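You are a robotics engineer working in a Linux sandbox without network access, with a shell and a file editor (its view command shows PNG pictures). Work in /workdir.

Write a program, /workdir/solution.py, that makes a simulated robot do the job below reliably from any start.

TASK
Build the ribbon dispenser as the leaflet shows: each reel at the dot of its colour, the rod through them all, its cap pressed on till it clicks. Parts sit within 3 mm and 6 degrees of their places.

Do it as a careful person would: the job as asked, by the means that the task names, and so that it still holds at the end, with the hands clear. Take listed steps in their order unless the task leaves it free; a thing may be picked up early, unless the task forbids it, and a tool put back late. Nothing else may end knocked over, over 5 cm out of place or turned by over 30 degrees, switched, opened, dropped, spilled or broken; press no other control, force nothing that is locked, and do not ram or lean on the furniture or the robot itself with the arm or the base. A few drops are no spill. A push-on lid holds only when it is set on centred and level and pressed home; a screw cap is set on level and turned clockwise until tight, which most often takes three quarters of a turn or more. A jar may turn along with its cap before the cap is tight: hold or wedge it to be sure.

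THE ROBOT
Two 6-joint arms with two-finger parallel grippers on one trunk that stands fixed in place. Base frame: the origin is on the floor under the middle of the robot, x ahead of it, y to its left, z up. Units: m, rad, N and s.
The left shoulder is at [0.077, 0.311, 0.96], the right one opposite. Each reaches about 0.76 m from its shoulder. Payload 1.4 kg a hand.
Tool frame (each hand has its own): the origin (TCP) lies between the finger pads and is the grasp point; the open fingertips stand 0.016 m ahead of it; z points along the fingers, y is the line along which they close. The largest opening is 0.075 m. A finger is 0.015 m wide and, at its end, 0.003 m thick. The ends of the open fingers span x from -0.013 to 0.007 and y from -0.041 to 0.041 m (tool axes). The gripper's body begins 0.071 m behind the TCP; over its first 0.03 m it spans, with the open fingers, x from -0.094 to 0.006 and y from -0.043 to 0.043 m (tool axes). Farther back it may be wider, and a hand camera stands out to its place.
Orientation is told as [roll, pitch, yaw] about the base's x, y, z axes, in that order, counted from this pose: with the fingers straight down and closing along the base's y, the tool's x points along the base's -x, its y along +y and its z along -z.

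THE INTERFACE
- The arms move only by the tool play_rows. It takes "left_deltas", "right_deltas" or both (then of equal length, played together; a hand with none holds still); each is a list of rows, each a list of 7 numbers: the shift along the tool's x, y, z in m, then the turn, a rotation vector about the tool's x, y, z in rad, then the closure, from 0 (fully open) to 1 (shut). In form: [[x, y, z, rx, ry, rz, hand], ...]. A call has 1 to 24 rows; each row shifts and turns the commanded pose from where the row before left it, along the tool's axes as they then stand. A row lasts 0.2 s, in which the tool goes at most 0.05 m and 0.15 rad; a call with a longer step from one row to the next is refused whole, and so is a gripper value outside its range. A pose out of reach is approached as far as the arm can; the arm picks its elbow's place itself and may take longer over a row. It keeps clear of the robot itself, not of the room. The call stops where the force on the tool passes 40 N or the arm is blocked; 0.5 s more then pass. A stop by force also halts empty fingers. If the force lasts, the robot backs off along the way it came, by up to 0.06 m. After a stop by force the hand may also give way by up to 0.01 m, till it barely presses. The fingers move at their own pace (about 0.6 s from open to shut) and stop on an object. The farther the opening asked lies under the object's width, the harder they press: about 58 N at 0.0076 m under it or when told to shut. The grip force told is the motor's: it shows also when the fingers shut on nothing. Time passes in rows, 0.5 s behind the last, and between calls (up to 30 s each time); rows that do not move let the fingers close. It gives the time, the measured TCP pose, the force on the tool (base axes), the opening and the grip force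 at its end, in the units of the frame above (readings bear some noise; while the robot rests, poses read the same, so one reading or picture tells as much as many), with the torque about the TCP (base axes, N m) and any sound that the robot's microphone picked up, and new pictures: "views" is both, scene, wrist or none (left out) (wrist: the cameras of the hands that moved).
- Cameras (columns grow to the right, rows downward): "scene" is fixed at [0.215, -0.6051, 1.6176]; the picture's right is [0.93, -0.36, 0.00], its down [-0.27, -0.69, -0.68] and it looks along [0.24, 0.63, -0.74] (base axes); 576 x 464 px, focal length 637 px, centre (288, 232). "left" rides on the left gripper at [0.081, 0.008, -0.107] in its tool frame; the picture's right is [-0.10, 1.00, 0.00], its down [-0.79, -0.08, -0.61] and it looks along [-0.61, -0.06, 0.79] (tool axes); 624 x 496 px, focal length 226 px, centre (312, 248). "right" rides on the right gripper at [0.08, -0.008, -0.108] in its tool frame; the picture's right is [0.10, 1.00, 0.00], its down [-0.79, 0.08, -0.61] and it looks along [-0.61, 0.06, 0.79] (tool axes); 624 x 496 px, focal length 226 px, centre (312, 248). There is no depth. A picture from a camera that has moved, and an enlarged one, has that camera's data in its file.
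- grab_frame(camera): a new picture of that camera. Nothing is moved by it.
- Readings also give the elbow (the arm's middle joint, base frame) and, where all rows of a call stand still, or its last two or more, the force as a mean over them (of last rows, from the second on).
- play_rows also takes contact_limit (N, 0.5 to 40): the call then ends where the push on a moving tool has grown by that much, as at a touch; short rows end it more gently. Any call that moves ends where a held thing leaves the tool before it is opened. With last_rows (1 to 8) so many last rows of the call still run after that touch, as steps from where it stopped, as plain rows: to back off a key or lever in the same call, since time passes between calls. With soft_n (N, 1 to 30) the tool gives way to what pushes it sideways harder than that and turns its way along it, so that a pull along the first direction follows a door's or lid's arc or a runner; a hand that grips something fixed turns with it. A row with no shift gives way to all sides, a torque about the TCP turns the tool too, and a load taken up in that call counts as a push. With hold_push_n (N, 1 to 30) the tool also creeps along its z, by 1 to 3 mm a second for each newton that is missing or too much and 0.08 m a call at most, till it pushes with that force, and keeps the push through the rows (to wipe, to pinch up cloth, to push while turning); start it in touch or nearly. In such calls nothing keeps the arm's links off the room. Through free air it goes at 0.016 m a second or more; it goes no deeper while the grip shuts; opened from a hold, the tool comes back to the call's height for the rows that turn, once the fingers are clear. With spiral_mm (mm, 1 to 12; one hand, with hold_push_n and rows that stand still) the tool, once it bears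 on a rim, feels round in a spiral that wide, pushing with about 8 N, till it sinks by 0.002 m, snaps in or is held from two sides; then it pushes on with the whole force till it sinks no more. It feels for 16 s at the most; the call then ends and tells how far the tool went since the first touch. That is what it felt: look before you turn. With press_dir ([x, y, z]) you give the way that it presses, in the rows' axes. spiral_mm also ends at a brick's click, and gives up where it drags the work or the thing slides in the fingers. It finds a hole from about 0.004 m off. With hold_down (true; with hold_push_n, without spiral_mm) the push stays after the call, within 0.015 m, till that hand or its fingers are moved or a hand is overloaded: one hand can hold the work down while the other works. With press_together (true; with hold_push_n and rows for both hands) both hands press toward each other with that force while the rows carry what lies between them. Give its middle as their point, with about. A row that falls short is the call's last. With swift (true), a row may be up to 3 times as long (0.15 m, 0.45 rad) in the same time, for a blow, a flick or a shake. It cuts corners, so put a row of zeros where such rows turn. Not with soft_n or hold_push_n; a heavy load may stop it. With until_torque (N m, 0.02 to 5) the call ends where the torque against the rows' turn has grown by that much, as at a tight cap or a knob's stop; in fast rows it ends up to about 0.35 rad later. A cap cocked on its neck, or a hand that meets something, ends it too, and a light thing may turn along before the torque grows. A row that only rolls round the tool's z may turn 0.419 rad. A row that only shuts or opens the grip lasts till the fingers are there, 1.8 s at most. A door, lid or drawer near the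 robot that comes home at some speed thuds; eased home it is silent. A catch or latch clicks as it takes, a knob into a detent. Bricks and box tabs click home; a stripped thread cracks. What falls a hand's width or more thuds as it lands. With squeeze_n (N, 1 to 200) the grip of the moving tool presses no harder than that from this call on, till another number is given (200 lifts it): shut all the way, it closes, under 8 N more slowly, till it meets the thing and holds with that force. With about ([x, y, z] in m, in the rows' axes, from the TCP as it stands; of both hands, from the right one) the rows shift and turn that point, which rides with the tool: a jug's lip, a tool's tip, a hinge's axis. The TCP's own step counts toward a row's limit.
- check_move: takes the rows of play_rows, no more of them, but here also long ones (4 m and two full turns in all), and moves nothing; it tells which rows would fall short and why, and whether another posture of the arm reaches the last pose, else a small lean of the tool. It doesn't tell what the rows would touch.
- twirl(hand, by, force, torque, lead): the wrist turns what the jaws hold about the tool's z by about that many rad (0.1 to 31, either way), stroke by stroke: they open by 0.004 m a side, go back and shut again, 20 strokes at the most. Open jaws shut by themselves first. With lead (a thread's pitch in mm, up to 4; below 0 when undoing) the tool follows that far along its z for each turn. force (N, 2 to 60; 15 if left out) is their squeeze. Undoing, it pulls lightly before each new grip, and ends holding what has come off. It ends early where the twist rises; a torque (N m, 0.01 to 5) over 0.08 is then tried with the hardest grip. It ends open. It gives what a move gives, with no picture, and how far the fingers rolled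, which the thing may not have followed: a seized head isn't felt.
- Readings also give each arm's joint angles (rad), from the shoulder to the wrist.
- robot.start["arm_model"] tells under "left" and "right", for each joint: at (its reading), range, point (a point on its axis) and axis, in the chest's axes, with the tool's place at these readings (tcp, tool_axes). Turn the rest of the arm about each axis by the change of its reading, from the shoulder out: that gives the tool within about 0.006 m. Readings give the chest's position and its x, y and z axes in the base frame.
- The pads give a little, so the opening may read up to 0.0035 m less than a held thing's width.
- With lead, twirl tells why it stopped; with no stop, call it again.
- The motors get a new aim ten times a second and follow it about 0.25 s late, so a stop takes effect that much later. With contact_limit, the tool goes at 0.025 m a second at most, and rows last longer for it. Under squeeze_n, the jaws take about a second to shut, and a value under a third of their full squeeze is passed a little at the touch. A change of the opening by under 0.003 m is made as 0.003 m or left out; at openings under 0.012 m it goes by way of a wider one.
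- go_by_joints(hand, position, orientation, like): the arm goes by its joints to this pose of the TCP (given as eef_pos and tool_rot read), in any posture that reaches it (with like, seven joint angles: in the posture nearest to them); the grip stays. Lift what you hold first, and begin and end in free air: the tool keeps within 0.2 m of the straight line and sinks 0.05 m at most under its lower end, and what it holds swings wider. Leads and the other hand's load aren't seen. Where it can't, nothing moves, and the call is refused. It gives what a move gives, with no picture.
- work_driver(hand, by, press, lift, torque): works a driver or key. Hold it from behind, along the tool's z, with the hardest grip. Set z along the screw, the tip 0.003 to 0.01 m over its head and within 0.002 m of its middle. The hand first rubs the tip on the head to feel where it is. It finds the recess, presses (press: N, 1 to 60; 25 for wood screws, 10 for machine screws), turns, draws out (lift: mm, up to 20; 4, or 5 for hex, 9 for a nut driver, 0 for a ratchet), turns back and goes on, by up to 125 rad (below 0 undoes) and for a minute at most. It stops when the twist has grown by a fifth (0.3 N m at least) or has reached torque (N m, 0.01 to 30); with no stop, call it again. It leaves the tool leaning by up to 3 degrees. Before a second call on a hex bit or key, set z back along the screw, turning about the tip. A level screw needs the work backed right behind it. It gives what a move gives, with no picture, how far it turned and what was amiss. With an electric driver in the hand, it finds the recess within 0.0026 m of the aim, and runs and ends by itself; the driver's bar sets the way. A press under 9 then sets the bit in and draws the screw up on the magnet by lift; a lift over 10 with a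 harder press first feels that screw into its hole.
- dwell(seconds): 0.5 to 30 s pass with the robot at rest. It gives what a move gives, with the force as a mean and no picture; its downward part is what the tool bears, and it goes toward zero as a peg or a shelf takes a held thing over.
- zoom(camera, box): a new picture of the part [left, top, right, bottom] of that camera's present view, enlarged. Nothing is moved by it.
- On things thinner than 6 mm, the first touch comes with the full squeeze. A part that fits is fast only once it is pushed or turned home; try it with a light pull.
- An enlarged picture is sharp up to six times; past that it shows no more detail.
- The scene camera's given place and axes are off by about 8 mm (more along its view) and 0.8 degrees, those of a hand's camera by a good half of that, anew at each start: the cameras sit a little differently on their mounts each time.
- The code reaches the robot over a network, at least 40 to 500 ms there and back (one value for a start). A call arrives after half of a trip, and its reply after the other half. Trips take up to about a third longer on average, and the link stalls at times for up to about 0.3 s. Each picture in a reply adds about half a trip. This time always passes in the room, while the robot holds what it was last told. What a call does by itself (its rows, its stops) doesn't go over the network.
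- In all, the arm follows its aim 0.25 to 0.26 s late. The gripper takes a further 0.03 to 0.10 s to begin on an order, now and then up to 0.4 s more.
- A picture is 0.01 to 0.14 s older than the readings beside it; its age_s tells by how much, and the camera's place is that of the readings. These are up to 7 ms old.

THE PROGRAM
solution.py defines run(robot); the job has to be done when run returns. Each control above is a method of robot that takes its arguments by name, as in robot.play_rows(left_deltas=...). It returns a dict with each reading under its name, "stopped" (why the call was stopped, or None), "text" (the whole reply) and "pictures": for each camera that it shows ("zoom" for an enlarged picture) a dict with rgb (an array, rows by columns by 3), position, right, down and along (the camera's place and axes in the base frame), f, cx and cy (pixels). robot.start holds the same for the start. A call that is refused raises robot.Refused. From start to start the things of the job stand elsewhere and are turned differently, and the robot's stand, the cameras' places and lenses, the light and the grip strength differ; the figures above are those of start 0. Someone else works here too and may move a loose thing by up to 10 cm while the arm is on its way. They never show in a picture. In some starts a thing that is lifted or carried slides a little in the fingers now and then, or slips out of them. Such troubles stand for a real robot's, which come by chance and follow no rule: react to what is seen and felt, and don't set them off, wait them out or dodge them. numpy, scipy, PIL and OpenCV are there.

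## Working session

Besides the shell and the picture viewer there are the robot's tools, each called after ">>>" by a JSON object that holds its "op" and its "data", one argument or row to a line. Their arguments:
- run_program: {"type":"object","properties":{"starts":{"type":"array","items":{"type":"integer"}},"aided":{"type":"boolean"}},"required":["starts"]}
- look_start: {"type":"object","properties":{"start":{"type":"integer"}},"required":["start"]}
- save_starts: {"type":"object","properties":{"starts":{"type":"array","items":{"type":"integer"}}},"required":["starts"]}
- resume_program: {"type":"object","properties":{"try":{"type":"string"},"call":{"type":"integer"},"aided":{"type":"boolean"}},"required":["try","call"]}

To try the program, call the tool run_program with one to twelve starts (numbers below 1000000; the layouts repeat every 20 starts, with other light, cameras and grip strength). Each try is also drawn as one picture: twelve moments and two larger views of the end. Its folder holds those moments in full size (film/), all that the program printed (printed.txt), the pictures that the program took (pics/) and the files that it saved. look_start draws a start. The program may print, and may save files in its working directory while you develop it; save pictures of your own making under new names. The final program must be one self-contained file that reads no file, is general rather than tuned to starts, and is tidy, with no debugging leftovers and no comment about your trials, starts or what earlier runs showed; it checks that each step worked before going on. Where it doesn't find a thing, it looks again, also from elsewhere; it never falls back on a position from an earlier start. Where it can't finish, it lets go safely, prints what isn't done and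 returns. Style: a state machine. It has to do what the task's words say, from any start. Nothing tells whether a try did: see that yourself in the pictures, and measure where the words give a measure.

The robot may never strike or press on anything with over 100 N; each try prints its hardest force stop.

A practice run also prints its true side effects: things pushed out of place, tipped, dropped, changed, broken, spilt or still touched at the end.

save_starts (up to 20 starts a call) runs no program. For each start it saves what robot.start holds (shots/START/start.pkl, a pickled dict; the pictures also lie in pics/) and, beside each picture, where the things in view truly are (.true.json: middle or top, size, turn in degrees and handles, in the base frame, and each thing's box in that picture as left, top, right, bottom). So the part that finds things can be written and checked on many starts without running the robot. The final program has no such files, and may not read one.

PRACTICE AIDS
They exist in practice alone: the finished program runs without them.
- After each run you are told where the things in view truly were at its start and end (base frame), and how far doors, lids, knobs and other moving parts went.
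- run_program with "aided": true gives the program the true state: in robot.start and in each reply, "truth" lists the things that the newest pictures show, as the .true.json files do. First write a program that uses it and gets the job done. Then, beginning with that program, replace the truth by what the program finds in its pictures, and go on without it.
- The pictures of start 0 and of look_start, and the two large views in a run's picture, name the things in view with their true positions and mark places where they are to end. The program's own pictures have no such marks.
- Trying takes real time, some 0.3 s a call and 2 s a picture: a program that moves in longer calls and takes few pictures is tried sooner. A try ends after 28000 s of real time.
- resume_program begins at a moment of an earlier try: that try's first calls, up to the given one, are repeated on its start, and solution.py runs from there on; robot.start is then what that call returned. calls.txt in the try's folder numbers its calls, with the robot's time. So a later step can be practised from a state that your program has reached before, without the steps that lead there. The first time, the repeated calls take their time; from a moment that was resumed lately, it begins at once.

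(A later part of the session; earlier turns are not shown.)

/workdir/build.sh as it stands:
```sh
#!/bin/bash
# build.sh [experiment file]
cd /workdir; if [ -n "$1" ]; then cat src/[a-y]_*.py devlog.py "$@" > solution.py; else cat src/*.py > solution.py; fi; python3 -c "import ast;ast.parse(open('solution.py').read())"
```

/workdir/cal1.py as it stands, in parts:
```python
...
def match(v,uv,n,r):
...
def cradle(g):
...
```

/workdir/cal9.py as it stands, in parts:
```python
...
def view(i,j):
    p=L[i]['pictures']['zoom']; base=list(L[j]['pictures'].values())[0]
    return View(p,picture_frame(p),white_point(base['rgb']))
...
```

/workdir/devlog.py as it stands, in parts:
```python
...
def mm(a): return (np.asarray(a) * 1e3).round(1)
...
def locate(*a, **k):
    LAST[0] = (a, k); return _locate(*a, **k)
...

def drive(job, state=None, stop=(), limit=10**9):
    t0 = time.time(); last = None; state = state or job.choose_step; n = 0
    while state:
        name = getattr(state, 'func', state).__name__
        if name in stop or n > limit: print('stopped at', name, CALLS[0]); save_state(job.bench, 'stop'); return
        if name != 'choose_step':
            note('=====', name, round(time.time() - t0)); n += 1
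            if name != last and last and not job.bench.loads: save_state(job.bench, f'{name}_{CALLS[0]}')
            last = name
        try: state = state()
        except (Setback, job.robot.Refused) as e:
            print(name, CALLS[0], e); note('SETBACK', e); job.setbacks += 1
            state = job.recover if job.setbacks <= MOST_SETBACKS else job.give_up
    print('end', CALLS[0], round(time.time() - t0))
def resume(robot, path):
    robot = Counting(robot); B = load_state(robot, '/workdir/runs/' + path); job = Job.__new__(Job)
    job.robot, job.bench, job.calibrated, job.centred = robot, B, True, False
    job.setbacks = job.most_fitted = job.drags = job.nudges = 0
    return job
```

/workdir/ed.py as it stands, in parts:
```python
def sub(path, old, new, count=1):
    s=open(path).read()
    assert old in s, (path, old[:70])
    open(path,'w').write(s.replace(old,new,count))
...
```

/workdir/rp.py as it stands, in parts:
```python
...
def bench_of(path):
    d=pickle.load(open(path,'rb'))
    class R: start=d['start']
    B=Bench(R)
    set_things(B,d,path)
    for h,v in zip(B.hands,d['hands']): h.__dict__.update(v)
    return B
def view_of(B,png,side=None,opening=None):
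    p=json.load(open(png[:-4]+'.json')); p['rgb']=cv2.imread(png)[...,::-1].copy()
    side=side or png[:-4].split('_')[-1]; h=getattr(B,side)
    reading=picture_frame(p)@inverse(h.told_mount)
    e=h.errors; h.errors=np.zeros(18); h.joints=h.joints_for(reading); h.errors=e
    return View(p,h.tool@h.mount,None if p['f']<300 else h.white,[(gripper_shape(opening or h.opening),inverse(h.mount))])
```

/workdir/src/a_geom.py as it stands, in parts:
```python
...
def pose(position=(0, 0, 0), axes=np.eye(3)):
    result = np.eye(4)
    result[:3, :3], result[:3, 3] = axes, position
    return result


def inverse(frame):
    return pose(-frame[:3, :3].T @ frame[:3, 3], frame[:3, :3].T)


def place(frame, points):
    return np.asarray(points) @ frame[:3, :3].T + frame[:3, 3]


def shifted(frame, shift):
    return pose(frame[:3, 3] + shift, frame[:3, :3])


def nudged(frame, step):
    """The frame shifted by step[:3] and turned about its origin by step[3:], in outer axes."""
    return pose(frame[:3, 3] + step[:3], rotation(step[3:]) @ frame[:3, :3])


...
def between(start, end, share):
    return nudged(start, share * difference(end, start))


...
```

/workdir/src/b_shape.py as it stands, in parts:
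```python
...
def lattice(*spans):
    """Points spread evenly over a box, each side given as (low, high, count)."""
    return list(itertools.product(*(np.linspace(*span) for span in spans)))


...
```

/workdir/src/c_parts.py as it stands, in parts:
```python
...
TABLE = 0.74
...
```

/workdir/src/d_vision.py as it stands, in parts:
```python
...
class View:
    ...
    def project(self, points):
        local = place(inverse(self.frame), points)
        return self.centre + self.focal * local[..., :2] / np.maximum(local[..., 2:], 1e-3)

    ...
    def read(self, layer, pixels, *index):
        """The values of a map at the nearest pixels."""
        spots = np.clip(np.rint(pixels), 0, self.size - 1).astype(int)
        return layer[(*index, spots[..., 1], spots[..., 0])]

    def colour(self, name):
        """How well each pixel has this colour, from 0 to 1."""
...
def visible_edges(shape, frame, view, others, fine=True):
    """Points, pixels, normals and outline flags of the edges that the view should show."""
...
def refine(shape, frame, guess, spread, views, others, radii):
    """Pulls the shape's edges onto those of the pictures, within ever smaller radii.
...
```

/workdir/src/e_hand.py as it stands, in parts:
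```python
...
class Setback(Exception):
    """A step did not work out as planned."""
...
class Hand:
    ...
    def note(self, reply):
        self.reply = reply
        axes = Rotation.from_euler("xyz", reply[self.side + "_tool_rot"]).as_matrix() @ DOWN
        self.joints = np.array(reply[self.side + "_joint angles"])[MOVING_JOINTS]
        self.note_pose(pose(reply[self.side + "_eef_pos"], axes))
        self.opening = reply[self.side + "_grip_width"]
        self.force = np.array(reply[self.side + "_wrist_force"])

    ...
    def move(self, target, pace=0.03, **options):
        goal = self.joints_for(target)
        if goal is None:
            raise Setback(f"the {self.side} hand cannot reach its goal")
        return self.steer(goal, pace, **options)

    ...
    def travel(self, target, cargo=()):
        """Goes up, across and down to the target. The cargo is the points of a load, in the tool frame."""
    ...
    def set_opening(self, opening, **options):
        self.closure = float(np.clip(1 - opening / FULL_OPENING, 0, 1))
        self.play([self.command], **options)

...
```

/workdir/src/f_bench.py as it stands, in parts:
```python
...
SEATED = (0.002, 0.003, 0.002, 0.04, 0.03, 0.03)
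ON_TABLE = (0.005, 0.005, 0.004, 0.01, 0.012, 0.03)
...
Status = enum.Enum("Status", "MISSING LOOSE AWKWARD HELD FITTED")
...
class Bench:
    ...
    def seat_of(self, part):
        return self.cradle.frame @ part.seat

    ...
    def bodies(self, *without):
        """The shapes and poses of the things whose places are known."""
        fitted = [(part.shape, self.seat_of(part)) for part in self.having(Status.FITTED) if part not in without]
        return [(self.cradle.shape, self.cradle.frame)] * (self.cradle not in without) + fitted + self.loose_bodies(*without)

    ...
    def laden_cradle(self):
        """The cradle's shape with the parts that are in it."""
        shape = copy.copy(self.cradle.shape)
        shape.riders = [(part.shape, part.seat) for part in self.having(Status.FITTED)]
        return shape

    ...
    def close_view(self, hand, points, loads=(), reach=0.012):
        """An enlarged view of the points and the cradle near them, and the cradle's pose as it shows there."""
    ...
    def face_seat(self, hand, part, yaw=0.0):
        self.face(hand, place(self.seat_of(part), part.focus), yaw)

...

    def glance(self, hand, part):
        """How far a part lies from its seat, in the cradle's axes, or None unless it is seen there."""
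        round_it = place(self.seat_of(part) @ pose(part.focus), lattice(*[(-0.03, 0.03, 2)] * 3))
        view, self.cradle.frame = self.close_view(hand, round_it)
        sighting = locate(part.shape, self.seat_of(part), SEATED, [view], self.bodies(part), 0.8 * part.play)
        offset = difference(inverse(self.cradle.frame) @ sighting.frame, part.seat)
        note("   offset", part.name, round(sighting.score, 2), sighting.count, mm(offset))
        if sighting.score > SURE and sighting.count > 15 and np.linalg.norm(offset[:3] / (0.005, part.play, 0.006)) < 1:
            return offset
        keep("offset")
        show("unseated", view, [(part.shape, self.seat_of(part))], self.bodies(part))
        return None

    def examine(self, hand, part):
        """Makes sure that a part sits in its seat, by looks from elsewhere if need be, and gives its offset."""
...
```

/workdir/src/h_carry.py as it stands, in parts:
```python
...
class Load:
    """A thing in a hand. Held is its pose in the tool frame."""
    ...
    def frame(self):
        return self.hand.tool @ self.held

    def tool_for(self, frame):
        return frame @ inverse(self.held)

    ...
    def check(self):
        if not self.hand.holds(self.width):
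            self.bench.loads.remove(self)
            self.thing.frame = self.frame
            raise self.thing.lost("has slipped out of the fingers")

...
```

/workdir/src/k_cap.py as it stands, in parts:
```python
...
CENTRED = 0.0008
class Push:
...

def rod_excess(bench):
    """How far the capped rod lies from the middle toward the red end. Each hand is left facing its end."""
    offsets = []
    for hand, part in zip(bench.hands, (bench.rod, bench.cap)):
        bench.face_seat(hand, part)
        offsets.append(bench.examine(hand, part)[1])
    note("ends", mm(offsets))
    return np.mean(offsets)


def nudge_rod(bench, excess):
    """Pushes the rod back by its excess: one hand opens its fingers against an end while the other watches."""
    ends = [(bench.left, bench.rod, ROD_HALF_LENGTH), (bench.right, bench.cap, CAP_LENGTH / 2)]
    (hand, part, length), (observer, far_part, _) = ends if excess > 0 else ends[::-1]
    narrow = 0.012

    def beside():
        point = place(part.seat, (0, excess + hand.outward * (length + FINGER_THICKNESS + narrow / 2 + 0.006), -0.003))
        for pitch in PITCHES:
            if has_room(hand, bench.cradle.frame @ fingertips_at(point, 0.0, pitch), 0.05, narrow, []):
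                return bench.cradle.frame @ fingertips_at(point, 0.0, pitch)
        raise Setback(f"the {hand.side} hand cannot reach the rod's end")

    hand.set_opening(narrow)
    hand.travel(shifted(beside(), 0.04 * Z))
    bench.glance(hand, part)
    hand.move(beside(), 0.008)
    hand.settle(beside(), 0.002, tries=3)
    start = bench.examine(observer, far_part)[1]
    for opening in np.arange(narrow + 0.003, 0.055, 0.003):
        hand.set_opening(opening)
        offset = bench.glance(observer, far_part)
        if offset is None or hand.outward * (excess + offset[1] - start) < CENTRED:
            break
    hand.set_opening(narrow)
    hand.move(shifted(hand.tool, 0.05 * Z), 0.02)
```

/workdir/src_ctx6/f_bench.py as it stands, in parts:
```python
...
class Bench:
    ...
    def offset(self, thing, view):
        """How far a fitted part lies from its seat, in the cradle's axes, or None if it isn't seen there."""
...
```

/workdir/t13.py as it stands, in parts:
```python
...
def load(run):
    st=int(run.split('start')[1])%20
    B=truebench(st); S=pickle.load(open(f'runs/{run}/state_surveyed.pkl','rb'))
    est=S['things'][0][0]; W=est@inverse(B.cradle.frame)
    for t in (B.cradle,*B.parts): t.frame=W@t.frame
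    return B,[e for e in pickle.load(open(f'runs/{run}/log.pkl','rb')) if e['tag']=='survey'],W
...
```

View /workdir/v/m.png

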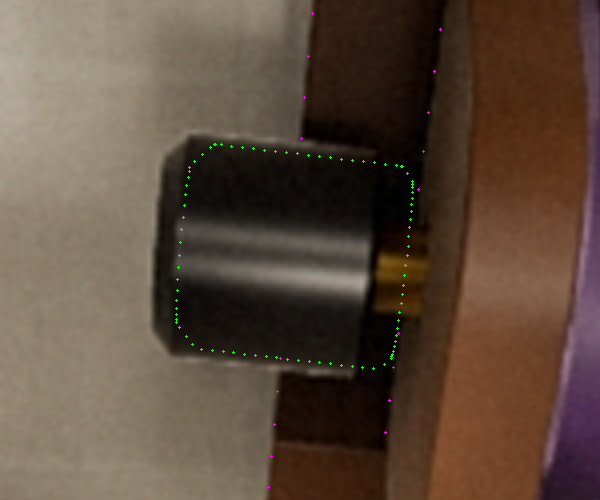

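```bash
cd /workdir && cat >> rp.py <<'E'
def zoom_of(d,call):
    calls=[int(l.split()[0]) for l in open(d+'/calls.txt') if l.strip().endswith('zoom')]
    pics=sorted(glob.glob(d+'/pics/*_zoom.png'),key=lambda p:int(p.split('/')[-1].split('_')[0]))
    return pics[calls.index(call)]
E
cat > t32.py <<'E'
from rp import *
import re,dev
def spill(shape,frame,view,others):
    _,px,n,o=visible_edges(shape,frame,view,others,False)
    c=view.colour(shape.colour if shape.colour!='brass' else 'black')
    return view.read(c,px[o]+2.5*view.scale*n[o]).mean()
for d in sorted(glob.glob('runs/041_start*')):
    B=bench_of(glob.glob(d+'/state_finish*')[0]); L=open(d+'/notes.txt').read().split('\n'); on=False; k=0
    for i,l in enumerate(L):
        if '===== centre_rod' in l: on=True
        m=re.match(r'\[(\d+)\]\s+offset (cap|rod)',l)
        if on and m and k<2:
            k+=1
            part=getattr(B,m.group(2)); side=L[i-1].split()[3]
            v=view_of(B,zoom_of(d,int(m.group(1))),side)
            c=locate(B.laden_cradle(),B.cradle.frame,ON_TABLE,[v],[],0.012).frame; B.cradle.frame=c
            g=B.seat_of(part); oth=B.bodies(part); out=[]
            for dy in (-.004,-.002,0,.002,.004):
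                s=refine(part.shape,shifted(g,c[:3,1]*dy),g,SEATED,[v],oth,(5,4,3,2.5,2))
                out.append((round(float((inverse(g)@s.frame)[1,3]*1e3),1),round(float(s.score),2),round(float(spill(part.shape,s.frame,v,oth)),2)))
            u=[]
            for o in out:
                if all(abs(o[0]-x[0])>.4 for x in u): u.append(o)
            print(d[-2:],m.group(2),l.split('[')[2].split()[1],u)
E
python3 t32.py
```

```text
15 rod 0.6 [(0.4, 0.68, 0.05)]
15 cap 0.4 [(0.4, 0.76, 0.26)]
16 rod 0.8 [(0.6, 0.61, 0.2)]
16 cap 0.5 [(0.5, 0.69, 0.36)]
20 rod 2.9 [(0.9, 0.6, 0.28), (-0.4, 0.56, 0.28), (2.9, 0.6, 0.07)]
20 cap 2.9 [(2.6, 0.73, 0.16)]
27 rod 1.9 [(-1.1, 0.53, 0.31), (1.8, 0.68, 0.1)]
27 cap 1.6 [(1.6, 0.87, 0.21)]
28 rod -0.5 [(-0.5, 0.76, 0.04)]
28 cap -0.2 [(-1.2, 0.7, 0.31), (-0.1, 0.77, 0.41)]
30 rod -0.2 [(-0.2, 0.86, 0.18)]
30 cap -0.1 [(-0.0, 0.83, 0.38)]
33 rod 1.6 [(-0.9, 0.59, 0.3), (1.5, 0.7, 0.21)]
33 cap 1.1 [(1.1, 0.9, 0.19)]
34 rod -0.3 [(-0.4, 0.72, 0.05)]
34 cap -0.2 [(-0.1, 0.77, 0.24)]
41 rod -1.4 [(-1.2, 0.85, 0.05), (1.6, 0.59, 0.2)]
41 cap -1.6 [(-2.1, 0.62, 0.26), (-1.6, 0.64, 0.26), (0.4, 0.76, 0.63)]
44 rod -2.1 [(-2.1, 1.0, 0.06), (0.7, 0.56, 0.26)]
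44 cap -0.2 [(-2.7, 0.49, 0.26), (-0.2, 0.8, 0.41)]
46 rod -0.1 [(-0.1, 0.75, 0.07)]
46 cap 0.1 [(0.2, 0.79, 0.36)]
49 rod 2.8 [(-1.6, 0.56, 0.41), (0.2, 0.57, 0.54), (2.6, 0.63, 0.23)]
49 cap 2.7 [(2.7, 0.74, 0.36)]
```

```bash
cd /workdir && cat > t33.py <<'E'
from rp import *
import re
def end(view,part,seat,sign):
    points,_,normals,_=visible_edges(part.shape,seat,view,[])
    along=sign*(points-seat[:3,3])@seat[:3,1]
    last=along>along.max()-0.0005
    shifts=np.arange(-0.007,0.007,0.0001)
    pixels=view.project(points[last]+shifts[:,None,None]*seat[:3,1])
    light=view.image.mean(2); step=normals[last]*view.scale
    c=(view.read(light,pixels+step)-view.read(light,pixels-step)).mean(1)
    return round(shifts[c.argmax()]*1e3,1),round(float(c.max()),2),int(last.sum())
for d in sorted(glob.glob('runs/041_start*')):
    B=bench_of(glob.glob(d+'/state_finish*')[0]); L=open(d+'/notes.txt').read().split('\n'); on=False; out=[]
    for i,l in enumerate(L):
        if 'ends' in l:
          for j in (i-3,i-1):
            m=re.match(r'\[(\d+)\]\s+offset (cap|rod)',L[j])
            part=getattr(B,m.group(2)); side=L[j-1].split()[3]
            v=view_of(B,zoom_of(d,int(m.group(1))),side)
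            B.cradle.frame=locate(B.laden_cradle(),B.cradle.frame,ON_TABLE,[v],[],0.012).frame
            out.append((m.group(2),L[j].split('[')[2].split()[1],*map(float,end(v,part,B.seat_of(part),1 if part is B.rod else -1))))
    print(d[-2:],out)
E
python3 t33.py
```

```text
15 [('rod', '0.6', 0.6, 0.42, 20.0), ('cap', '0.4', 0.2, 0.5, 20.0)]
16 [('rod', '0.8', 0.8, 0.38, 24.0), ('cap', '0.5', 0.3, 0.58, 20.0)]
20 [('rod', '2.9', 3.0, 0.52, 22.0), ('cap', '2.9', 2.5, 0.47, 22.0), ('rod', '0.5', 0.4, 0.52, 24.0), ('cap', '0.4', -0.3, 0.45, 22.0)]
27 [('rod', '1.9', 2.0, 0.4, 24.0), ('cap', '1.6', 1.6, 0.5, 20.0), ('rod', '1.9', 2.1, 0.39, 24.0), ('cap', '1.6', 1.5, 0.5, 20.0), ('rod', '-0.3', -0.2, 0.45, 20.0), ('cap', '-0.1', -0.7, 0.54, 20.0)]
28 [('rod', '-0.5', -0.3, 0.47, 20.0), ('cap', '-0.2', -0.8, 0.51, 20.0)]
30 [('rod', '-0.2', -0.1, 0.44, 20.0), ('cap', '-0.1', -0.6, 0.54, 20.0)]
33 [('rod', '1.6', 1.5, 0.49, 20.0), ('cap', '1.1', 1.1, 0.6, 20.0), ('rod', '0.8', 0.6, 0.43, 22.0), ('cap', '0.4', 0.2, 0.58, 20.0)]
34 [('rod', '-0.3', -0.3, 0.36, 20.0), ('cap', '-0.2', -0.7, 0.51, 20.0)]
41 [('cap', '-1.6', -1.7, 0.46, 20.0), ('cap', '-2.1', -1.6, 0.49, 20.0), ('rod', '0.9', 0.9, 0.41, 20.0), ('cap', '0.6', 0.5, 0.46, 20.0)]
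44 [('rod', '-2.1', -2.2, 0.4, 20.0), ('cap', '-0.2', -2.5, 0.44, 20.0)]
46 [('rod', '-0.1', -0.1, 0.41, 20.0), ('cap', '0.1', -0.4, 0.53, 20.0)]
49 [('rod', '2.8', 2.7, 0.5, 20.0), ('cap', '2.7', 2.3, 0.53, 20.0), ('rod', '0.3', 0.2, 0.44, 20.0), ('cap', '0.1', -0.3, 0.51, 20.0)]
```

```bash
cd /workdir && cat ed.py && python3 - <<'E'
from ed import *
import re
s=open('src/k_cap.py').read()
a=s.index('def rod_excess'); b=s.index('def nudge_rod')
s=s[:a]+'''def end_offset(bench, hand, part):
    """How far the hand's end of the capped rod lies toward the red end: it is where dark gives way to light."""
    view, seat = bench.seat_view(hand, part), bench.seat_of(part)
    points, _, normals, _ = visible_edges(part.shape, seat, view, [])
    along = hand.outward * points @ seat[:3, 1]
    last, shifts = along > along.max(initial=-1.0) - 0.0005, np.arange(-0.008, 0.008, 0.0001)
    pixels, step = view.project(points[last] + shifts[:, None, None] * seat[:3, 1]), normals[last] * view.scale
    light = view.image.mean(2)
    contrast = (view.read(light, pixels + step) - view.read(light, pixels - step)).sum(1)
    if contrast.max() <= 0.15 * last.sum():
        raise Setback(f"the end of the {part.name} is not to be seen")
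    note("end", part.name, mm(shifts[contrast.argmax()]), contrast.max() / last.sum())
    return shifts[contrast.argmax()]


def rod_excess(bench):
    """How far the capped rod lies from the middle toward the red end. Each hand is left facing its end."""
    offsets = []
    for hand, part in zip(bench.hands, (bench.rod, bench.cap)):
        bench.face_seat(hand, part)
        offsets.append(end_offset(bench, hand, part))
    note("ends", mm(offsets))
    return np.mean(offsets)


'''+s[b:]
s=s.replace('''    bench.glance(hand, part)
    hand.move(beside(), 0.008)''','''    bench.seat_view(hand, part)
    hand.move(beside(), 0.008)''')
s=s.replace('''    start = bench.examine(observer, far_part)[1]
''','''    start = end_offset(bench, observer, far_part)
''')
s=s.replace('''        offset = bench.glance(observer, far_part)
        if offset is None or hand.outward * (excess + offset[1] - start) < CENTRED:
''','''        if hand.outward * (excess + end_offset(bench, observer, far_part) - start) < CENTRED:
''')
open('src/k_cap.py','w').write(s)
s=open('src/f_bench.py').read()
old=s[s.index('    def glance('):s.index('        sighting = locate(part.shape, self.seat_of(part), SEATED')]
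s=s.replace(old,'''    def seat_view(self, hand, part):
        """A close view of a part's seat, by which the cradle's pose is measured anew."""
        round_it = place(self.seat_of(part) @ pose(part.focus), lattice(*[(-0.03, 0.03, 2)] * 3))
        view, self.cradle.frame = self.close_view(hand, round_it)
        return view

    def glance(self, hand, part):
        """How far a part lies from its seat, in the cradle's axes, or None unless it is seen there."""
        view = self.seat_view(hand, part)
''')
open('src/f_bench.py','w').write(s)
E
cat > x.py <<'E'
import os
WANT = ('041_start44', '041_start46', '041_start49', '041_start34', '041_start28', '041_start41', '041_start30', '041_start33')
STOP = ()
DROP = dict(name='board', carry=1, share=0.3, again=0)
try: exec(open('/workdir/x_cfg.py').read())
except FileNotFoundError: pass
_carry = Load.carry
COUNT = [0]
def _dropping(self, frame):
    if DROP['name'] in self.thing.name:
        COUNT[0] += 1
        if COUNT[0] == DROP['carry']:
            hand = self.hand; goal = self.tool_for(frame)
            spot = between(hand.tool, goal, DROP['share'])
            if DROP.get('height') is not None: spot[2, 3] = TABLE + DROP['height']
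            if DROP.get('at') is not None: spot[:2, 3] = DROP['at']
            hand.travel(spot, place(inverse(hand.tool), self.corners))
            hand.set_opening(self.width + 0.008); hand.set_opening(0.0)
            note('DROPPED', self.thing.name, mm(self.frame[:3, 3])); print('dropped', self.thing.name, mm(self.frame[:3, 3]))
            self.check()
    return _carry(self, frame)
Load.carry = _dropping
def prepare(job):
    pass
E
for s in 44 46 49 34 28; do ls runs/041_start$s | grep state_fit | tr '\n' ' '; echo; done
```

```text
def sub(path, old, new, count=1):
    s=open(path).read()
    assert old in s, (path, old[:70])
    open(path,'w').write(s.replace(old,new,count))
def cut(path, start, end, new):
    s=open(path).read(); a=s.index(start); b=s.index(end,a) if end else len(s)
    open(path,'w').write(s[:a]+new+s[b:])
state_fit_board_143.pkl state_fit_cap_533.pkl state_fit_divider_191.pkl state_fit_reel_323.pkl state_fit_rod_467.pkl 
state_fit_board_131.pkl state_fit_cap_533.pkl state_fit_divider_199.pkl state_fit_reel_328.pkl state_fit_rod_475.pkl 
state_fit_board_164.pkl state_fit_cap_546.pkl state_fit_divider_220.pkl state_fit_reel_350.pkl state_fit_rod_485.pkl 
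state_fit_board_140.pkl state_fit_cap_551.pkl state_fit_divider_194.pkl state_fit_reel_329.pkl state_fit_rod_486.pkl 
state_fit_board_147.pkl state_fit_cap_527.pkl state_fit_divider_200.pkl state_fit_reel_325.pkl state_fit_rod_468.pkl 
```

```bash
cd /workdir && cat > e26.py <<'E'
def run(robot):
    import glob
    here = np.array(robot.start['left_joint angles'] + robot.start['right_joint angles'])
    best = None
    for f in glob.glob('/workdir/runs/*/state_*.pkl'):
        key = f[14:-4].replace('/state_', ' ')
        if key in CASES:
            d = pickle.load(open(f, 'rb'))
            e = np.abs(np.concatenate([h['joints'] for h in d['hands']]) - here[[0,1,3,4,5,6,7,8,10,11,12,13]]).max()
            if best is None or e < best[0]: best = (e, f, key)
    print('resume', best[2], round(best[0], 4))
    job = resume(robot, best[1][14:]); DROP.update(CASES[best[2]])
    drive(job, stop=DROP.get('stop', ()), done=lambda: DROPPED and DROPPED[0].status is Status.FITTED and not DROP.get('on'))
DROP = dict(name='nothing', carry=1, share=0.3); DROPPED = []
_carry = Load.carry
COUNT = [0]
def _dropping(self, frame):
    if DROP['name'] in self.thing.name:
        COUNT[0] += 1
        if COUNT[0] == DROP['carry']:
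            hand = self.hand; goal = self.tool_for(frame)
            spot = between(hand.tool, goal, DROP['share'])
            if DROP.get('height') is not None: spot[2, 3] = TABLE + DROP['height']
            if DROP.get('at') is not None: spot[:2, 3] = DROP['at']
            if DROP.get('turn') is not None: spot = nudged(spot, np.r_[0, 0, 0, DROP['turn']])
            hand.travel(spot, place(inverse(hand.tool), self.corners))
            hand.set_opening(self.width + 0.008); hand.set_opening(0.0); DROPPED.append(self.thing)
            note('DROPPED', self.thing.name, mm(self.frame[:3, 3])); print('dropped', self.thing.name, mm(self.frame[:3, 3]))
            self.check()
    return _carry(self, frame)
Load.carry = _dropping
E
python3 - <<'E'
from ed import *
sub('devlog.py','def drive(job, state=None, stop=(), limit=10**9):','def drive(job, state=None, stop=(), limit=10**9, done=lambda: False):')
sub('devlog.py','if name in stop or n > limit:','if name in stop or n > limit or done():')
E
cat > x.py <<'E'
CASES = {
 '041_start44 fit_board_143': dict(name='board', share=0.4, height=0.13),
 '041_start46 fit_divider_199': dict(name='divider', share=0.85, height=0.13),
 '041_start49 fit_reel_350': dict(name='reel', share=0.3, height=0.13),
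 '041_start34 fit_rod_486': dict(name='rod', share=0.3, height=0.13),
 '041_start28 fit_cap_527': dict(name='cap', share=0.3, height=0.12, on=True),
}
E
./build.sh e26.py x.py
```

```text
(no output)
```

>>> {"op": "resume_program", "data": {
  "try": "041_start44",
  "call": 143
}}

```text
start 44: the program ran to its end; ended at 601 s after 191 calls; force stops 0; side effects: none; picture: runs/042_start44/film.png
truly, at the start (base frame, m): dispenser cradle middle [0.391, 0.021, 0.755], turned 77.0 degrees; end board middle [0.44, 0.24, 0.773], turned -90.0 degrees; end board middle [0.44, -0.14, 0.773], turned -90.0 degrees; divider middle [0.255, -0.14, 0.767], turned -90.0 degrees; divider middle [0.255, -0.195, 0.767], turned -90.0 degrees; divider middle [0.255, -0.25, 0.767], turned -90.0 degrees; divider middle [0.35, -0.17, 0.767], turned -90.0 degrees; divider middle [0.35, -0.225, 0.767], turned -90.0 degrees; red satin reel middle [0.35, 0.302, 0.765], turned 180.0 degrees; orange satin reel middle [0.255, 0.24, 0.765], turned 180.0 degrees; yellow satin reel middle [0.35, 0.364, 0.765], turned 180.0 degrees; green satin reel middle [0.255, 0.364, 0.765], turned 180.0 degrees; blue satin reel middle [0.35, 0.24, 0.765], turned 180.0 degrees; purple satin reel middle [0.255, 0.302, 0.765], turned 180.0 degrees; reel rod middle [0.255, 0.055, 0.756], turned -90.0 degrees; rod cap middle [0.44, -0.23, 0.749], turned 90.0 degrees
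truly, at the end (base frame, m): 
resume 041_start44 fit_board_143 0.0048
dropped end board [401.3 174.7 831.2]
fit_board 158 the end board has slipped out of the fingers
rearrange 173 the end board is not where it was
rearrange 196 the end board is not between the fingers
rearrange 212 the end board is not where it was
rearrange 239 the end board is not between the fingers
stopped at choose_step 334
```

```bash
cd /workdir && grep -v "^\[[0-9]*\] \(left\|right\) \|sink\|STATE" runs/042_start44/notes.txt | cut -c1-220 | head -70; ls runs/042_start44 | grep ov
```

```text
[143] cradle off [-3.1  2.8  0.   1.6  6.1 -1. ]
[143] ===== fit_board 0
[147] inspect end board 1.0 88 [ 3.6  0.3 -2.3 -0.3 -0.8 -2.4]
[151] taken [-0.4 -1.   0.3  0.9  2.3  0.8] [-0.   0.3  1.   1.8  2.1  0.2] 0.0082
[158] DROPPED end board [401.3 174.7 831.2]
[158] SETBACK the end board has slipped out of the fingers
[158] ===== recover 18
[161] ===== find_parts 21
[163] close view left 0.94 707 [ 2.9 -0.6 -0.1 -0.7 -1.  -0.5]
[163]    offset end board 0.44 77 [ -0.6   0.   -0.1  11.4   4.7 -13. ]
[169] candidates end board [(0.0, 0, 446.0, -158.0, 769.0), (0.0, 0, 445.0, -159.0, 769.0), (0.0, 0, 446.0, -158.0, 769.0), (0.0, 0, 346.0, 120.0, 769.0), (np.float64(0.41), 2, 349.0, -75.0, 774.0), (np.float64(0.22), 1,
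[169] found end board [(np.float64(0.62), 2)] [356.9 100.  774.5] 126 [0. 1. 0.]
[169] ===== rearrange 37
[169] rearrange left [356.9 100.  774.5] to [441.2 266.4 757. ] [ 0.58 -0.   -0.81] [ 0.   -0.58 -0.81]
[173] inspect end board 0.51 100 [-1.8 -6.3 -7.4  7.2 68.2 14.5]
[173] SETBACK the end board is not where it was
[173] ===== recover 44
[175] ===== find_parts 46
[177] close view left 0.95 696 [-0.1 -0.2  0.2 -0.7 -1.2  0.5]
[177]    offset end board 0.43 76 [-0.3  0.1  0.  20.3  5.  -9.2]
[183] candidates end board [(0.0, 0, 445.0, -161.0, 769.0), (0.0, 0, 672.0, 126.0, 744.0), (np.float64(0.66), 3, 355.0, -78.0, 774.0), (np.float64(0.46), 2, 364.0, 92.0, 774.0), (np.float64(0.86), 1, 517.0, 174.0, 769.0)
[183] found end board [(np.float64(0.66), 3)] [354.7 -78.3 774.5] 149 [0. 1. 0.]
[183] ===== rearrange 63
[183] rearrange left [354.7 -78.3 774.5] to [441.2 266.4 757. ] [ 0.58  0.03 -0.81] [ 0.   -0.58 -0.81]
[187] inspect end board 0.6 91 [  3.  -13.2  -8.3 -24.5  40.  -67.3]
[195] bad grip 0.0112
[196] SETBACK the end board is not between the fingers
[196] ===== recover 77
[198] ===== find_parts 80
[200] close view left 0.95 753 [ 3.  14.8 -0.6  1.1  0.5 42.4]
[200]    offset end board 0.5 76 [-0.5 -0.6 -0.  73.8  7.2 -4.1]
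[207] candidates end board [(np.float64(0.64), 2, 509.0, 171.0, 769.0), (np.float64(0.47), 2, 361.0, -76.0, 774.0), (0.0, 0, 268.0, -269.0, 744.0), (np.float64(0.37), 1, 360.0, 104.0, 774.0), (0.0, 0, 340.0, -68.0, 774.0
[207] found end board [(np.float64(0.66), 2)] [361.9 -77.6 774.5] 119 [-0.  1.  0.]
[207] ===== rearrange 98
[207] rearrange left [361.9 -77.6 774.5] to [441.2 193.3 800.9] [ 0.03 -0.58 -0.81] [ 0.   -0.81 -0.58]
[212] inspect end board 0.55 108 [  3.2   1.4  -7.1  12.9   5.9 -11.8]
[212] SETBACK the end board is not where it was
[212] ===== recover 108
[214] ===== find_parts 112
[216] close view left 0.95 704 [ 0.2  0.4  0.5 -1.  -0.1 -0.5]
[216]    offset end board 0.47 75 [-0.1  0.3 -0.  11.   4.6 -8.9]
[223] candidates end board [(np.float64(0.62), 1, 508.0, 172.0, 769.0), (np.float64(0.51), 1, 492.0, 157.0, 769.0), (0.0, 0, 357.0, -100.0, 769.0), (np.float64(0.45), 2, 363.0, -75.0, 774.0), (0.0, 0, 447.0, -156.0, 769.
[223] found end board [(np.float64(0.64), 3)] [357.2 -75.8 774.5] 103 [-0.  1. -0.]
[223] ===== rearrange 130
[223] rearrange left [357.2 -75.8 774.5] to [421.2 193.3 800.9] [ 0.58  0.03 -0.81] [-0.   -0.81 -0.58]
[229] inspect end board 0.65 85 [ 3.2  9.9  7.5 -9.5 33.2 -6.3]
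[238] bad grip 0.0
[239] SETBACK the end board is not between the fingers
[239] ===== recover 146
[242] ===== find_parts 151
[244] close view left 0.95 703 [ 0.1 -0.2 -0.   0.3 -0.7  0.2]
[244]    offset end board 0.52 77 [ -0.1   0.3   0.1   4.1   4.3 -12.3]
[251] candidates end board [(0.0, 0, 506.0, 163.0, 769.0), (0.0, 0, 356.0, -101.0, 769.0), (0.0, 0, 490.0, 154.0, 769.0), (np.float64(0.58), 1, 384.0, -75.0, 769.0), (0.0, 0, 528.0, 188.0, 744.0), (np.float64(0.45), 2, 3
[268] candidates end board [(0.0, 0, 506.0, 163.0, 769.0), (0.0, 0, 356.0, -101.0, 769.0), (np.float64(0.42), 1, 495.0, 157.0, 769.0), (np.float64(0.39), 3, 376.0, -63.0, 769.0), (0.0, 0, 528.0, 188.0, 744.0), (np.float6
[268] found end board [(np.float64(0.75), 6)] [510.1 173.  768.7] 0 [0. 0. 1.]
[268] cradle off [ 3.  16.9 -0.1  0.4  3.7 41.2]
[268] ===== place_cradle 233
[268] cradle off [ 3.  16.9 -0.1  0.4  3.7 41.2]
[268] route 7 [((36, 2, 0), -1)] (np.int64(36), np.int64(0), np.int64(0)) 4
[273] inspect cradle 0.89 720 [-1.7 -0.7  0.7 -3.7 -4.4 -0.8]
[277] drag [-2.4 -0.8  0.9 -2.4  3.8  4.7] 0.0118 [-1.5  1.8  0.3]
[278] drag [-1.1  1.   1.7  0.8  0.8 10.6] 0.0118 [-0.4  3.1 -1.3]
[279] drag [-0.2  0.5  1.6  0.7  2.8  3.6] 0.0118 [ 0.1  0.7 -0.4]
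[285] inspect cradle 0.85 702 [-0.7  1.5  0.5 -1.4  4.2  4. ]
[285] cradle off [-0.8  2.   0.5 -1.4  4.2  7.6]
[285] ===== fit_board 263
[290] inspect end board 1.0 88 [ 3.   0.4  3.8 -5.4 -3.4 11. ]
[298] taken [ 1.4  0.5  0.7 -0.5  5.5 -1.2] [ 1.   0.1 -0.2 -1.9 -3.1  0.8] 0.0082
[305] close view left 0.95 696 [ 2.2 -1.2 -0.5  1.9 -2.3 -1.4]
[306] close view right 0.92 657 [-3.9  1.4 -0.5  0.   6.9  6.7]
ov001_end_board.jpg
ov002_unseated.jpg
ov003_survey.jpg
ov004_end_board.jpg
ov005_unseated.jpg
ov006_survey.jpg
ov007_end_board.jpg
ov008_unseated.jpg
ov009_survey.jpg
ov010_end_board.jpg
ov011_unseated.jpg
ov012_survey.jpg
ov013_end_board.jpg
ov014_unseated.jpg
ov015_survey.jpg
ov016_survey.jpg
ov017_cradle.jpg
ov018_cradle.jpg
ov019_end_board.jpg
ov020_load.jpg
ov021_load.jpg
ov022_load.jpg
ov023_load.jpg
state_recover_158.pkl
state_recover_173.pkl
state_recover_196.pkl
state_recover_212.pkl
state_recover_239.pkl
```

View /workdir/runs/042_start44/film.png

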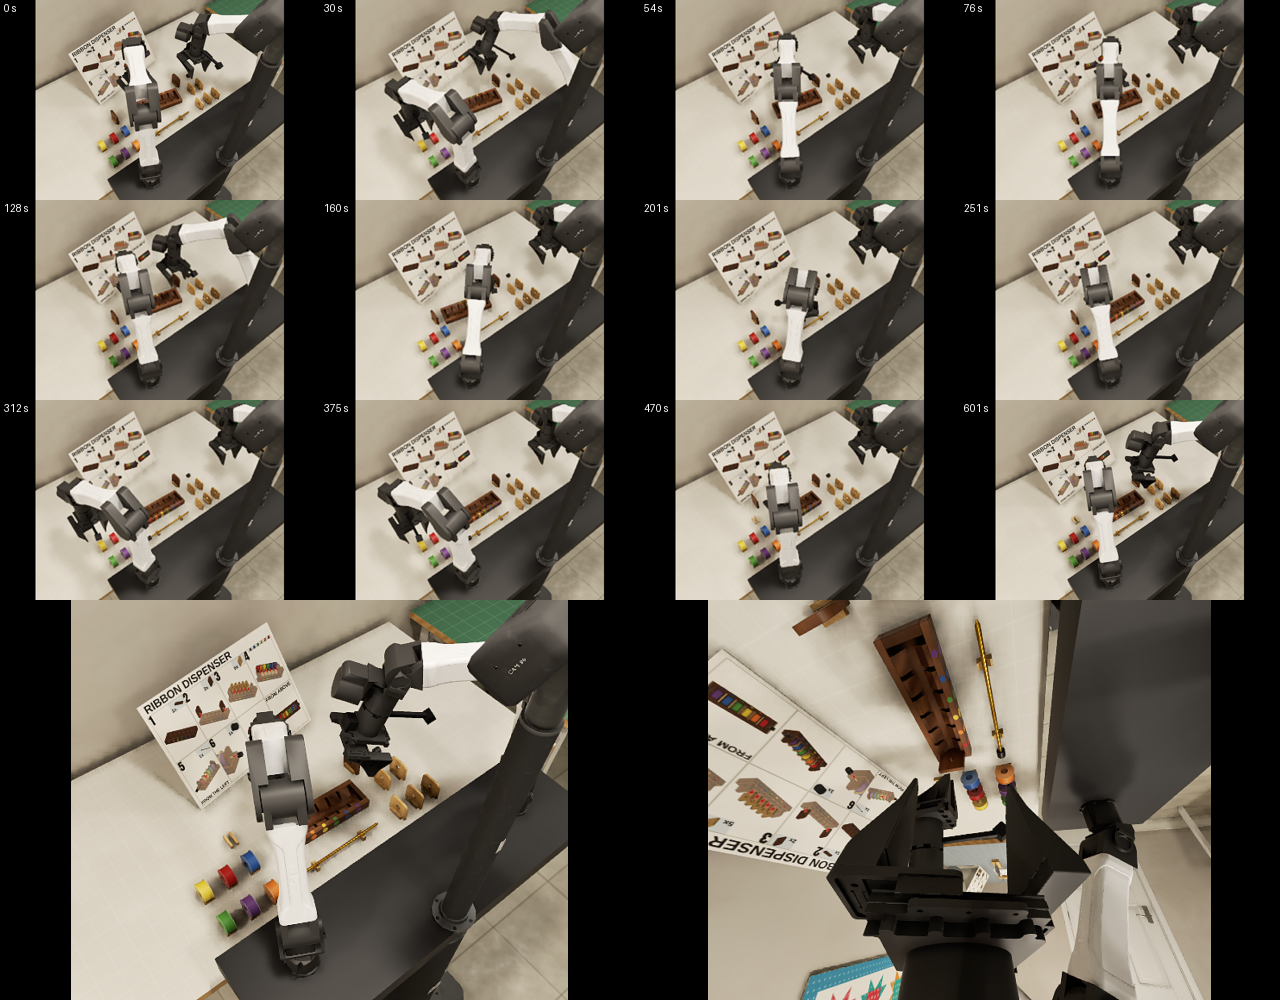

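>>> {"op": "resume_program", "data": {
  "try": "041_start46",
  "call": 199
}}

```text
start 46: the program ran to its end; ended at 595 s after 134 calls; force stops 0; side effects: none; picture: runs/043_start46/film.png
truly, at the start (base frame, m): dispenser cradle middle [0.473, -0.021, 0.755], turned 14.0 degrees; end board middle [0.49, 0.24, 0.773], turned -90.0 degrees; end board middle [0.49, -0.14, 0.773], turned -90.0 degrees; divider middle [0.305, -0.14, 0.767], turned -90.0 degrees; divider middle [0.305, -0.195, 0.767], turned -90.0 degrees; divider middle [0.305, -0.25, 0.767], turned -90.0 degrees; divider middle [0.4, -0.17, 0.767], turned -90.0 degrees; divider middle [0.4, -0.225, 0.767], turned -90.0 degrees; red satin reel middle [0.4, 0.302, 0.765], turned 180.0 degrees; orange satin reel middle [0.305, 0.24, 0.765], turned 180.0 degrees; yellow satin reel middle [0.4, 0.364, 0.765], turned 180.0 degrees; green satin reel middle [0.305, 0.364, 0.765], turned 180.0 degrees; blue satin reel middle [0.4, 0.24, 0.765], turned 180.0 degrees; purple satin reel middle [0.305, 0.302, 0.765], turned 180.0 degrees; reel rod middle [0.305, 0.055, 0.756], turned -90.0 degrees; rod cap middle [0.49, -0.23, 0.749], turned 90.0 degrees
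truly, at the end (base frame, m): dispenser cradle middle [0.392, 0.013, 0.755], turned -92.0 degrees; end board middle [0.397, 0.117, 0.787], turned -93.0 degrees; end board middle [0.387, -0.092, 0.787], turned -92.0 degrees; divider middle [0.392, 0.013, 0.781], turned 88.0 degrees; divider middle [0.389, -0.056, 0.781], turned -92.0 degrees; divider middle [0.391, -0.021, 0.781], turned -92.0 degrees; divider middle [0.4, -0.17, 0.767], turned -90.0 degrees; divider middle [0.4, -0.225, 0.767], turned -90.0 degrees; red satin reel middle [0.4, 0.302, 0.765], turned 180.0 degrees; orange satin reel middle [0.305, 0.24, 0.765], turned 180.0 degrees; yellow satin reel middle [0.4, 0.364, 0.765], turned 180.0 degrees; green satin reel middle [0.305, 0.364, 0.765], turned 180.0 degrees; blue satin reel middle [0.4, 0.24, 0.765], turned 180.0 degrees; purple satin reel middle [0.305, 0.302, 0.765], turned 180.0 degrees; reel rod middle [0.305, 0.055, 0.756], turned -90.0 degrees; rod cap middle [0.49, -0.23, 0.749], turned 90.0 degrees
resume 041_start46 fit_divider_199 0.0038
dropped divider [364.6 -72.3 844.7]
fit_divider 213 the divider has slipped out of the fingers
stopped at choose_step 333
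```

>>> {"op": "resume_program", "data": {
  "try": "041_start49",
  "call": 350
}}

```text
start 49: the program ran to its end; ended at 745 s after 82 calls; force stops 0; side effects: none; picture: runs/044_start49/film.png
truly, at the start (base frame, m): dispenser cradle middle [0.463, 0.055, 0.755], turned 106.0 degrees; end board middle [0.44, 0.24, 0.773], turned -90.0 degrees; end board middle [0.44, -0.14, 0.773], turned -90.0 degrees; divider middle [0.255, -0.14, 0.767], turned -90.0 degrees; divider middle [0.255, -0.195, 0.767], turned -90.0 degrees; divider middle [0.255, -0.25, 0.767], turned -90.0 degrees; divider middle [0.35, -0.17, 0.767], turned -90.0 degrees; divider middle [0.35, -0.225, 0.767], turned -90.0 degrees; red satin reel middle [0.35, 0.302, 0.765], turned 180.0 degrees; orange satin reel middle [0.255, 0.24, 0.765], turned 180.0 degrees; yellow satin reel middle [0.35, 0.364, 0.765], turned 180.0 degrees; green satin reel middle [0.255, 0.364, 0.765], turned 180.0 degrees; blue satin reel middle [0.35, 0.24, 0.765], turned 180.0 degrees; purple satin reel middle [0.255, 0.302, 0.765], turned 180.0 degrees; reel rod middle [0.255, 0.055, 0.756], turned -90.0 degrees; rod cap middle [0.44, -0.23, 0.749], turned 90.0 degrees
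truly, at the end (base frame, m): dispenser cradle middle [0.36, 0.028, 0.755], turned -91.0 degrees; end board middle [0.362, 0.133, 0.787], turned -91.0 degrees; end board middle [0.358, -0.076, 0.787], turned -91.0 degrees; divider middle [0.359, -0.04, 0.781], turned -91.0 degrees; divider middle [0.36, -0.006, 0.781], turned -90.0 degrees; divider middle [0.36, 0.029, 0.781], turned -91.0 degrees; divider middle [0.36, 0.063, 0.781], turned -91.0 degrees; divider middle [0.36, 0.097, 0.781], turned -91.0 degrees; red satin reel middle [0.35, 0.302, 0.765], turned 180.0 degrees; orange satin reel middle [0.361, 0.081, 0.783], turned 179.0 degrees; yellow satin reel middle [0.35, 0.364, 0.765], turned 180.0 degrees; green satin reel middle [0.255, 0.364, 0.765], turned 180.0 degrees; blue satin reel middle [0.35, 0.24, 0.765], turned 180.0 degrees; purple satin reel middle [0.359, -0.057, 0.782], turned 179.0 degrees; reel rod middle [0.255, 0.055, 0.756], turned -90.0 degrees; rod cap middle [0.44, -0.23, 0.749], turned 90.0 degrees
resume 041_start49 fit_reel_350 0.0035
dropped orange reel [282.3 194.  838.1]
fit_reel 366 the orange reel has slipped out of the fingers
stopped at choose_step 432
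```

```bash
cd /workdir && for r in 043_start46 044_start49; do grep -v "^\[[0-9]*\] \(left\|right\) \|sink\|STATE\|close view\|  low \|hover" runs/$r/notes.txt | sed 's/np.float64//g' | cut -c1-200 | head -32; echo; done
```

```text
[199] ===== fit_divider 0
[203] inspect divider 0.85 106 [ 1.7  0.4 -2.9 -0.5 -1.6  2.5]
[206] taken [-0.4 -0.6  1.2 -1.1 -1.6  2.6] [-0.4 -0.9 -1.3 -3.4  4.8  0.8] 0.0053
[213] DROPPED divider [364.6 -72.3 844.7]
[213] SETBACK the divider has slipped out of the fingers
[213] ===== recover 19
[216] ===== find_parts 23
[218]    offset divider 0.09 67 [-0.  -0.5 -0.1  3.1 -0.4  2.8]
[224] candidates divider [(0.0, 0, 392.0, -227.0, 769.0), (0.0, 0, 297.0, -255.0, 769.0), (0.0, 0, 296.0, -200.0, 769.0), (0.0, 0, 390.0, -172.0, 769.0), ((0.81), 3, 370.0, -42.0, 773.0)]
[224] found divider [((0.81), 3)] [369.8 -41.9 773. ] 126 [-0.  1.  0.]
[224] ===== rearrange 35
[224] rearrange left [369.8 -41.9 773. ] to [ 297.  -280.6  790. ] [-0.35 -0.47 -0.81] [-0.   -0.81 -0.58]
[231] inspect divider 0.93 86 [ -0.8   1.2  -2.4 -13.3   6.8   2.3]
[238] taken [-2.5  1.   2.4 -1.  -0.4 -1.3] [-0.5 -0.2 -0.1 -1.7  1.  -0.1] 0.0567
[244] touch [  2.4  -3.   -0.9 -16.6  -6.3  -1.3]
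[249] let go [ 0.4 -1.1  0.1 -5.  -2.  -2.1]
[251] ===== find_parts 76
[255]    offset divider 0.09 66 [-2.   0.6 -1.3  7.5 -3.1  2.7]
[261] candidates divider [(0.0, 0, 296.0, -198.0, 769.0), (0.0, 0, 392.0, -227.0, 769.0), (0.0, 0, 390.0, -172.0, 769.0), ((0.92), 3, 295.0, -295.0, 769.0), (0.0, 0, 390.0, -172.0, 769.0)]
[261] found divider [((0.92), 3)] [ 295.2 -295.2  768.7] 0 [ 0. -0.  1.]
[261] ===== fit_divider 92
[265] inspect divider 0.91 127 [ 2.1  0.7 -2.4 -4.5 -0.3 -1.7]
[268] taken [-1.3 -0.   0.7 -0.7 -2.2  1.1] [-0.5 -0.1 -0.8 -0.2  3.   0. ] 0.0052
[275] measure 0.9 147 [-0.6 -0.   2.5 -3.  -1.9 -2.4]
[285]    offset divider 0.96 67 [-0.5 -0.2 -1.3  6.9 -0.2  1.5]
[285] ===== fit_divider 132
[290] inspect divider 0.91 127 [ 2.4 -0.1 -2.1 -4.6 -2.8 -4.3]
[293] taken [-0.5  0.1 -0.4  0.6 -5.2  2.3] [-0.4 -0.4 -0.8 -2.1  1.9 -0.2] 0.0053
[300] measure 0.93 149 [-0.3  0.   2.1 -3.2 -3.6 -2.9]
[309]    offset divider 0.9 109 [-0.1 -0.  -1.   3.3  3.3  2.2]
[309] ===== fit_divider 173
[314] inspect divider 0.95 127 [  1.7   0.7  -1.5 -11.5   2.    3. ]

[350] ===== fit_reel 0
[357] inspect orange reel 0.92 178 [ 2.4 -0.9 -2.2  0.5 -0.  -4. ]
[360] taken [ 0.7  0.6 -0.9  2.2 -0.3 -2. ] [-0.8  0.5 -1.3 -0.3  2.1  5. ] 0.0236
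[366] DROPPED orange reel [282.3 194.  838.1]
[366] SETBACK the orange reel has slipped out of the fingers
[366] ===== recover 21
[368] ===== find_parts 23
[370]    offset orange reel 0.04 148 [-2.   2.6 -3.6 -5.9 -3.6 -2.7]
[376] candidates orange reel [((0.74), 3, 282.0, 193.0, 764.0), ((0.74), 3, 282.0, 193.0, 764.0), ((0.74), 3, 282.0, 193.0, 764.0)]
[376] found orange reel [((0.74), 3)] [282.3 193.2 764.5] 1 [0. 0. 1.]
[376] ===== fit_reel 36
[380] inspect purple reel 0.93 178 [ 2.9  0.3 -2.4  0.2 -0.   1.5]
[386] taken [ 1.3  1.3  0.7 -3.   3.6 -0.4] [-1.1  0.2 -1.4 -0.3  2.9  0. ] 0.0236
[411]    offset purple reel 0.92 186 [ 1.4  0.1 -2.2  0.8 -2.   1.4]
[411] ===== fit_reel 86
[415] inspect orange reel 0.94 180 [ 3.4 -1.2 -1.4  1.8 -0.7 -5.5]
[419] taken [-0.9 -0.1 -0.7 -0.5  0.5  1.4] [ 1.   0.3 -0.1  1.9  1.  -1.8] 0.0236
[432]    offset orange reel 0.95 184 [ 1.3  0.5 -1.8  1.6 -2.4  1. ]
```

>>> {"op": "resume_program", "data": {
  "try": "041_start34",
  "call": 486
}}

```text
start 34: the program ran to its end; ended at 912 s after 87 calls; force stops 0; side effects: none; picture: runs/045_start34/film.png
truly, at the start (base frame, m): dispenser cradle middle [0.444, -0.009, 0.755], turned 63.0 degrees; end board middle [0.49, 0.19, 0.773], turned -90.0 degrees; end board middle [0.49, -0.19, 0.773], turned -90.0 degrees; divider middle [0.305, -0.19, 0.767], turned -90.0 degrees; divider middle [0.305, -0.245, 0.767], turned -90.0 degrees; divider middle [0.305, -0.3, 0.767], turned -90.0 degrees; divider middle [0.4, -0.22, 0.767], turned -90.0 degrees; divider middle [0.4, -0.275, 0.767], turned -90.0 degrees; red satin reel middle [0.4, 0.252, 0.765], turned 180.0 degrees; orange satin reel middle [0.305, 0.19, 0.765], turned 180.0 degrees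; yellow satin reel middle [0.4, 0.314, 0.765], turned 180.0 degrees; green satin reel middle [0.305, 0.314, 0.765], turned 180.0 degrees; blue satin reel middle [0.4, 0.19, 0.765], turned 180.0 degrees; purple satin reel middle [0.305, 0.252, 0.765], turned 180.0 degrees; reel rod middle [0.305, 0.005, 0.756], turned -90.0 degrees; rod cap middle [0.49, -0.28, 0.749], turned 90.0 degrees
truly, at the end (base frame, m): dispenser cradle middle [0.388, -0.021, 0.755], turned -92.0 degrees; end board middle [0.391, 0.083, 0.787], turned -92.0 degrees; end board middle [0.385, -0.126, 0.787], turned -92.0 degrees; divider middle [0.386, -0.09, 0.781], turned -92.0 degrees; divider middle [0.387, -0.055, 0.781], turned -92.0 degrees; divider middle [0.389, -0.021, 0.781], turned -92.0 degrees; divider middle [0.39, 0.013, 0.781], turned -92.0 degrees; divider middle [0.39, 0.048, 0.781], turned -91.0 degrees; red satin reel middle [0.391, 0.066, 0.783], turned 178.0 degrees; orange satin reel middle [0.39, 0.03, 0.782], turned -74.0 degrees; yellow satin reel middle [0.389, -0.002, 0.782], turned -88.0 degrees; green satin reel middle [0.388, -0.038, 0.783], turned 178.0 degrees; blue satin reel middle [0.387, -0.071, 0.783], turned -2.0 degrees; purple satin reel middle [0.385, -0.108, 0.783], turned -2.0 degrees; reel rod middle [0.388, -0.014, 0.782], turned -2.0 degrees; rod cap middle [0.49, -0.28, 0.749], turned 90.0 degrees
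resume 041_start34 fit_rod_486 0.0072
dropped rod [342.7  98.3 859.6]
fit_rod 499 the rod has slipped out of the fingers
stopped at choose_step 573
```

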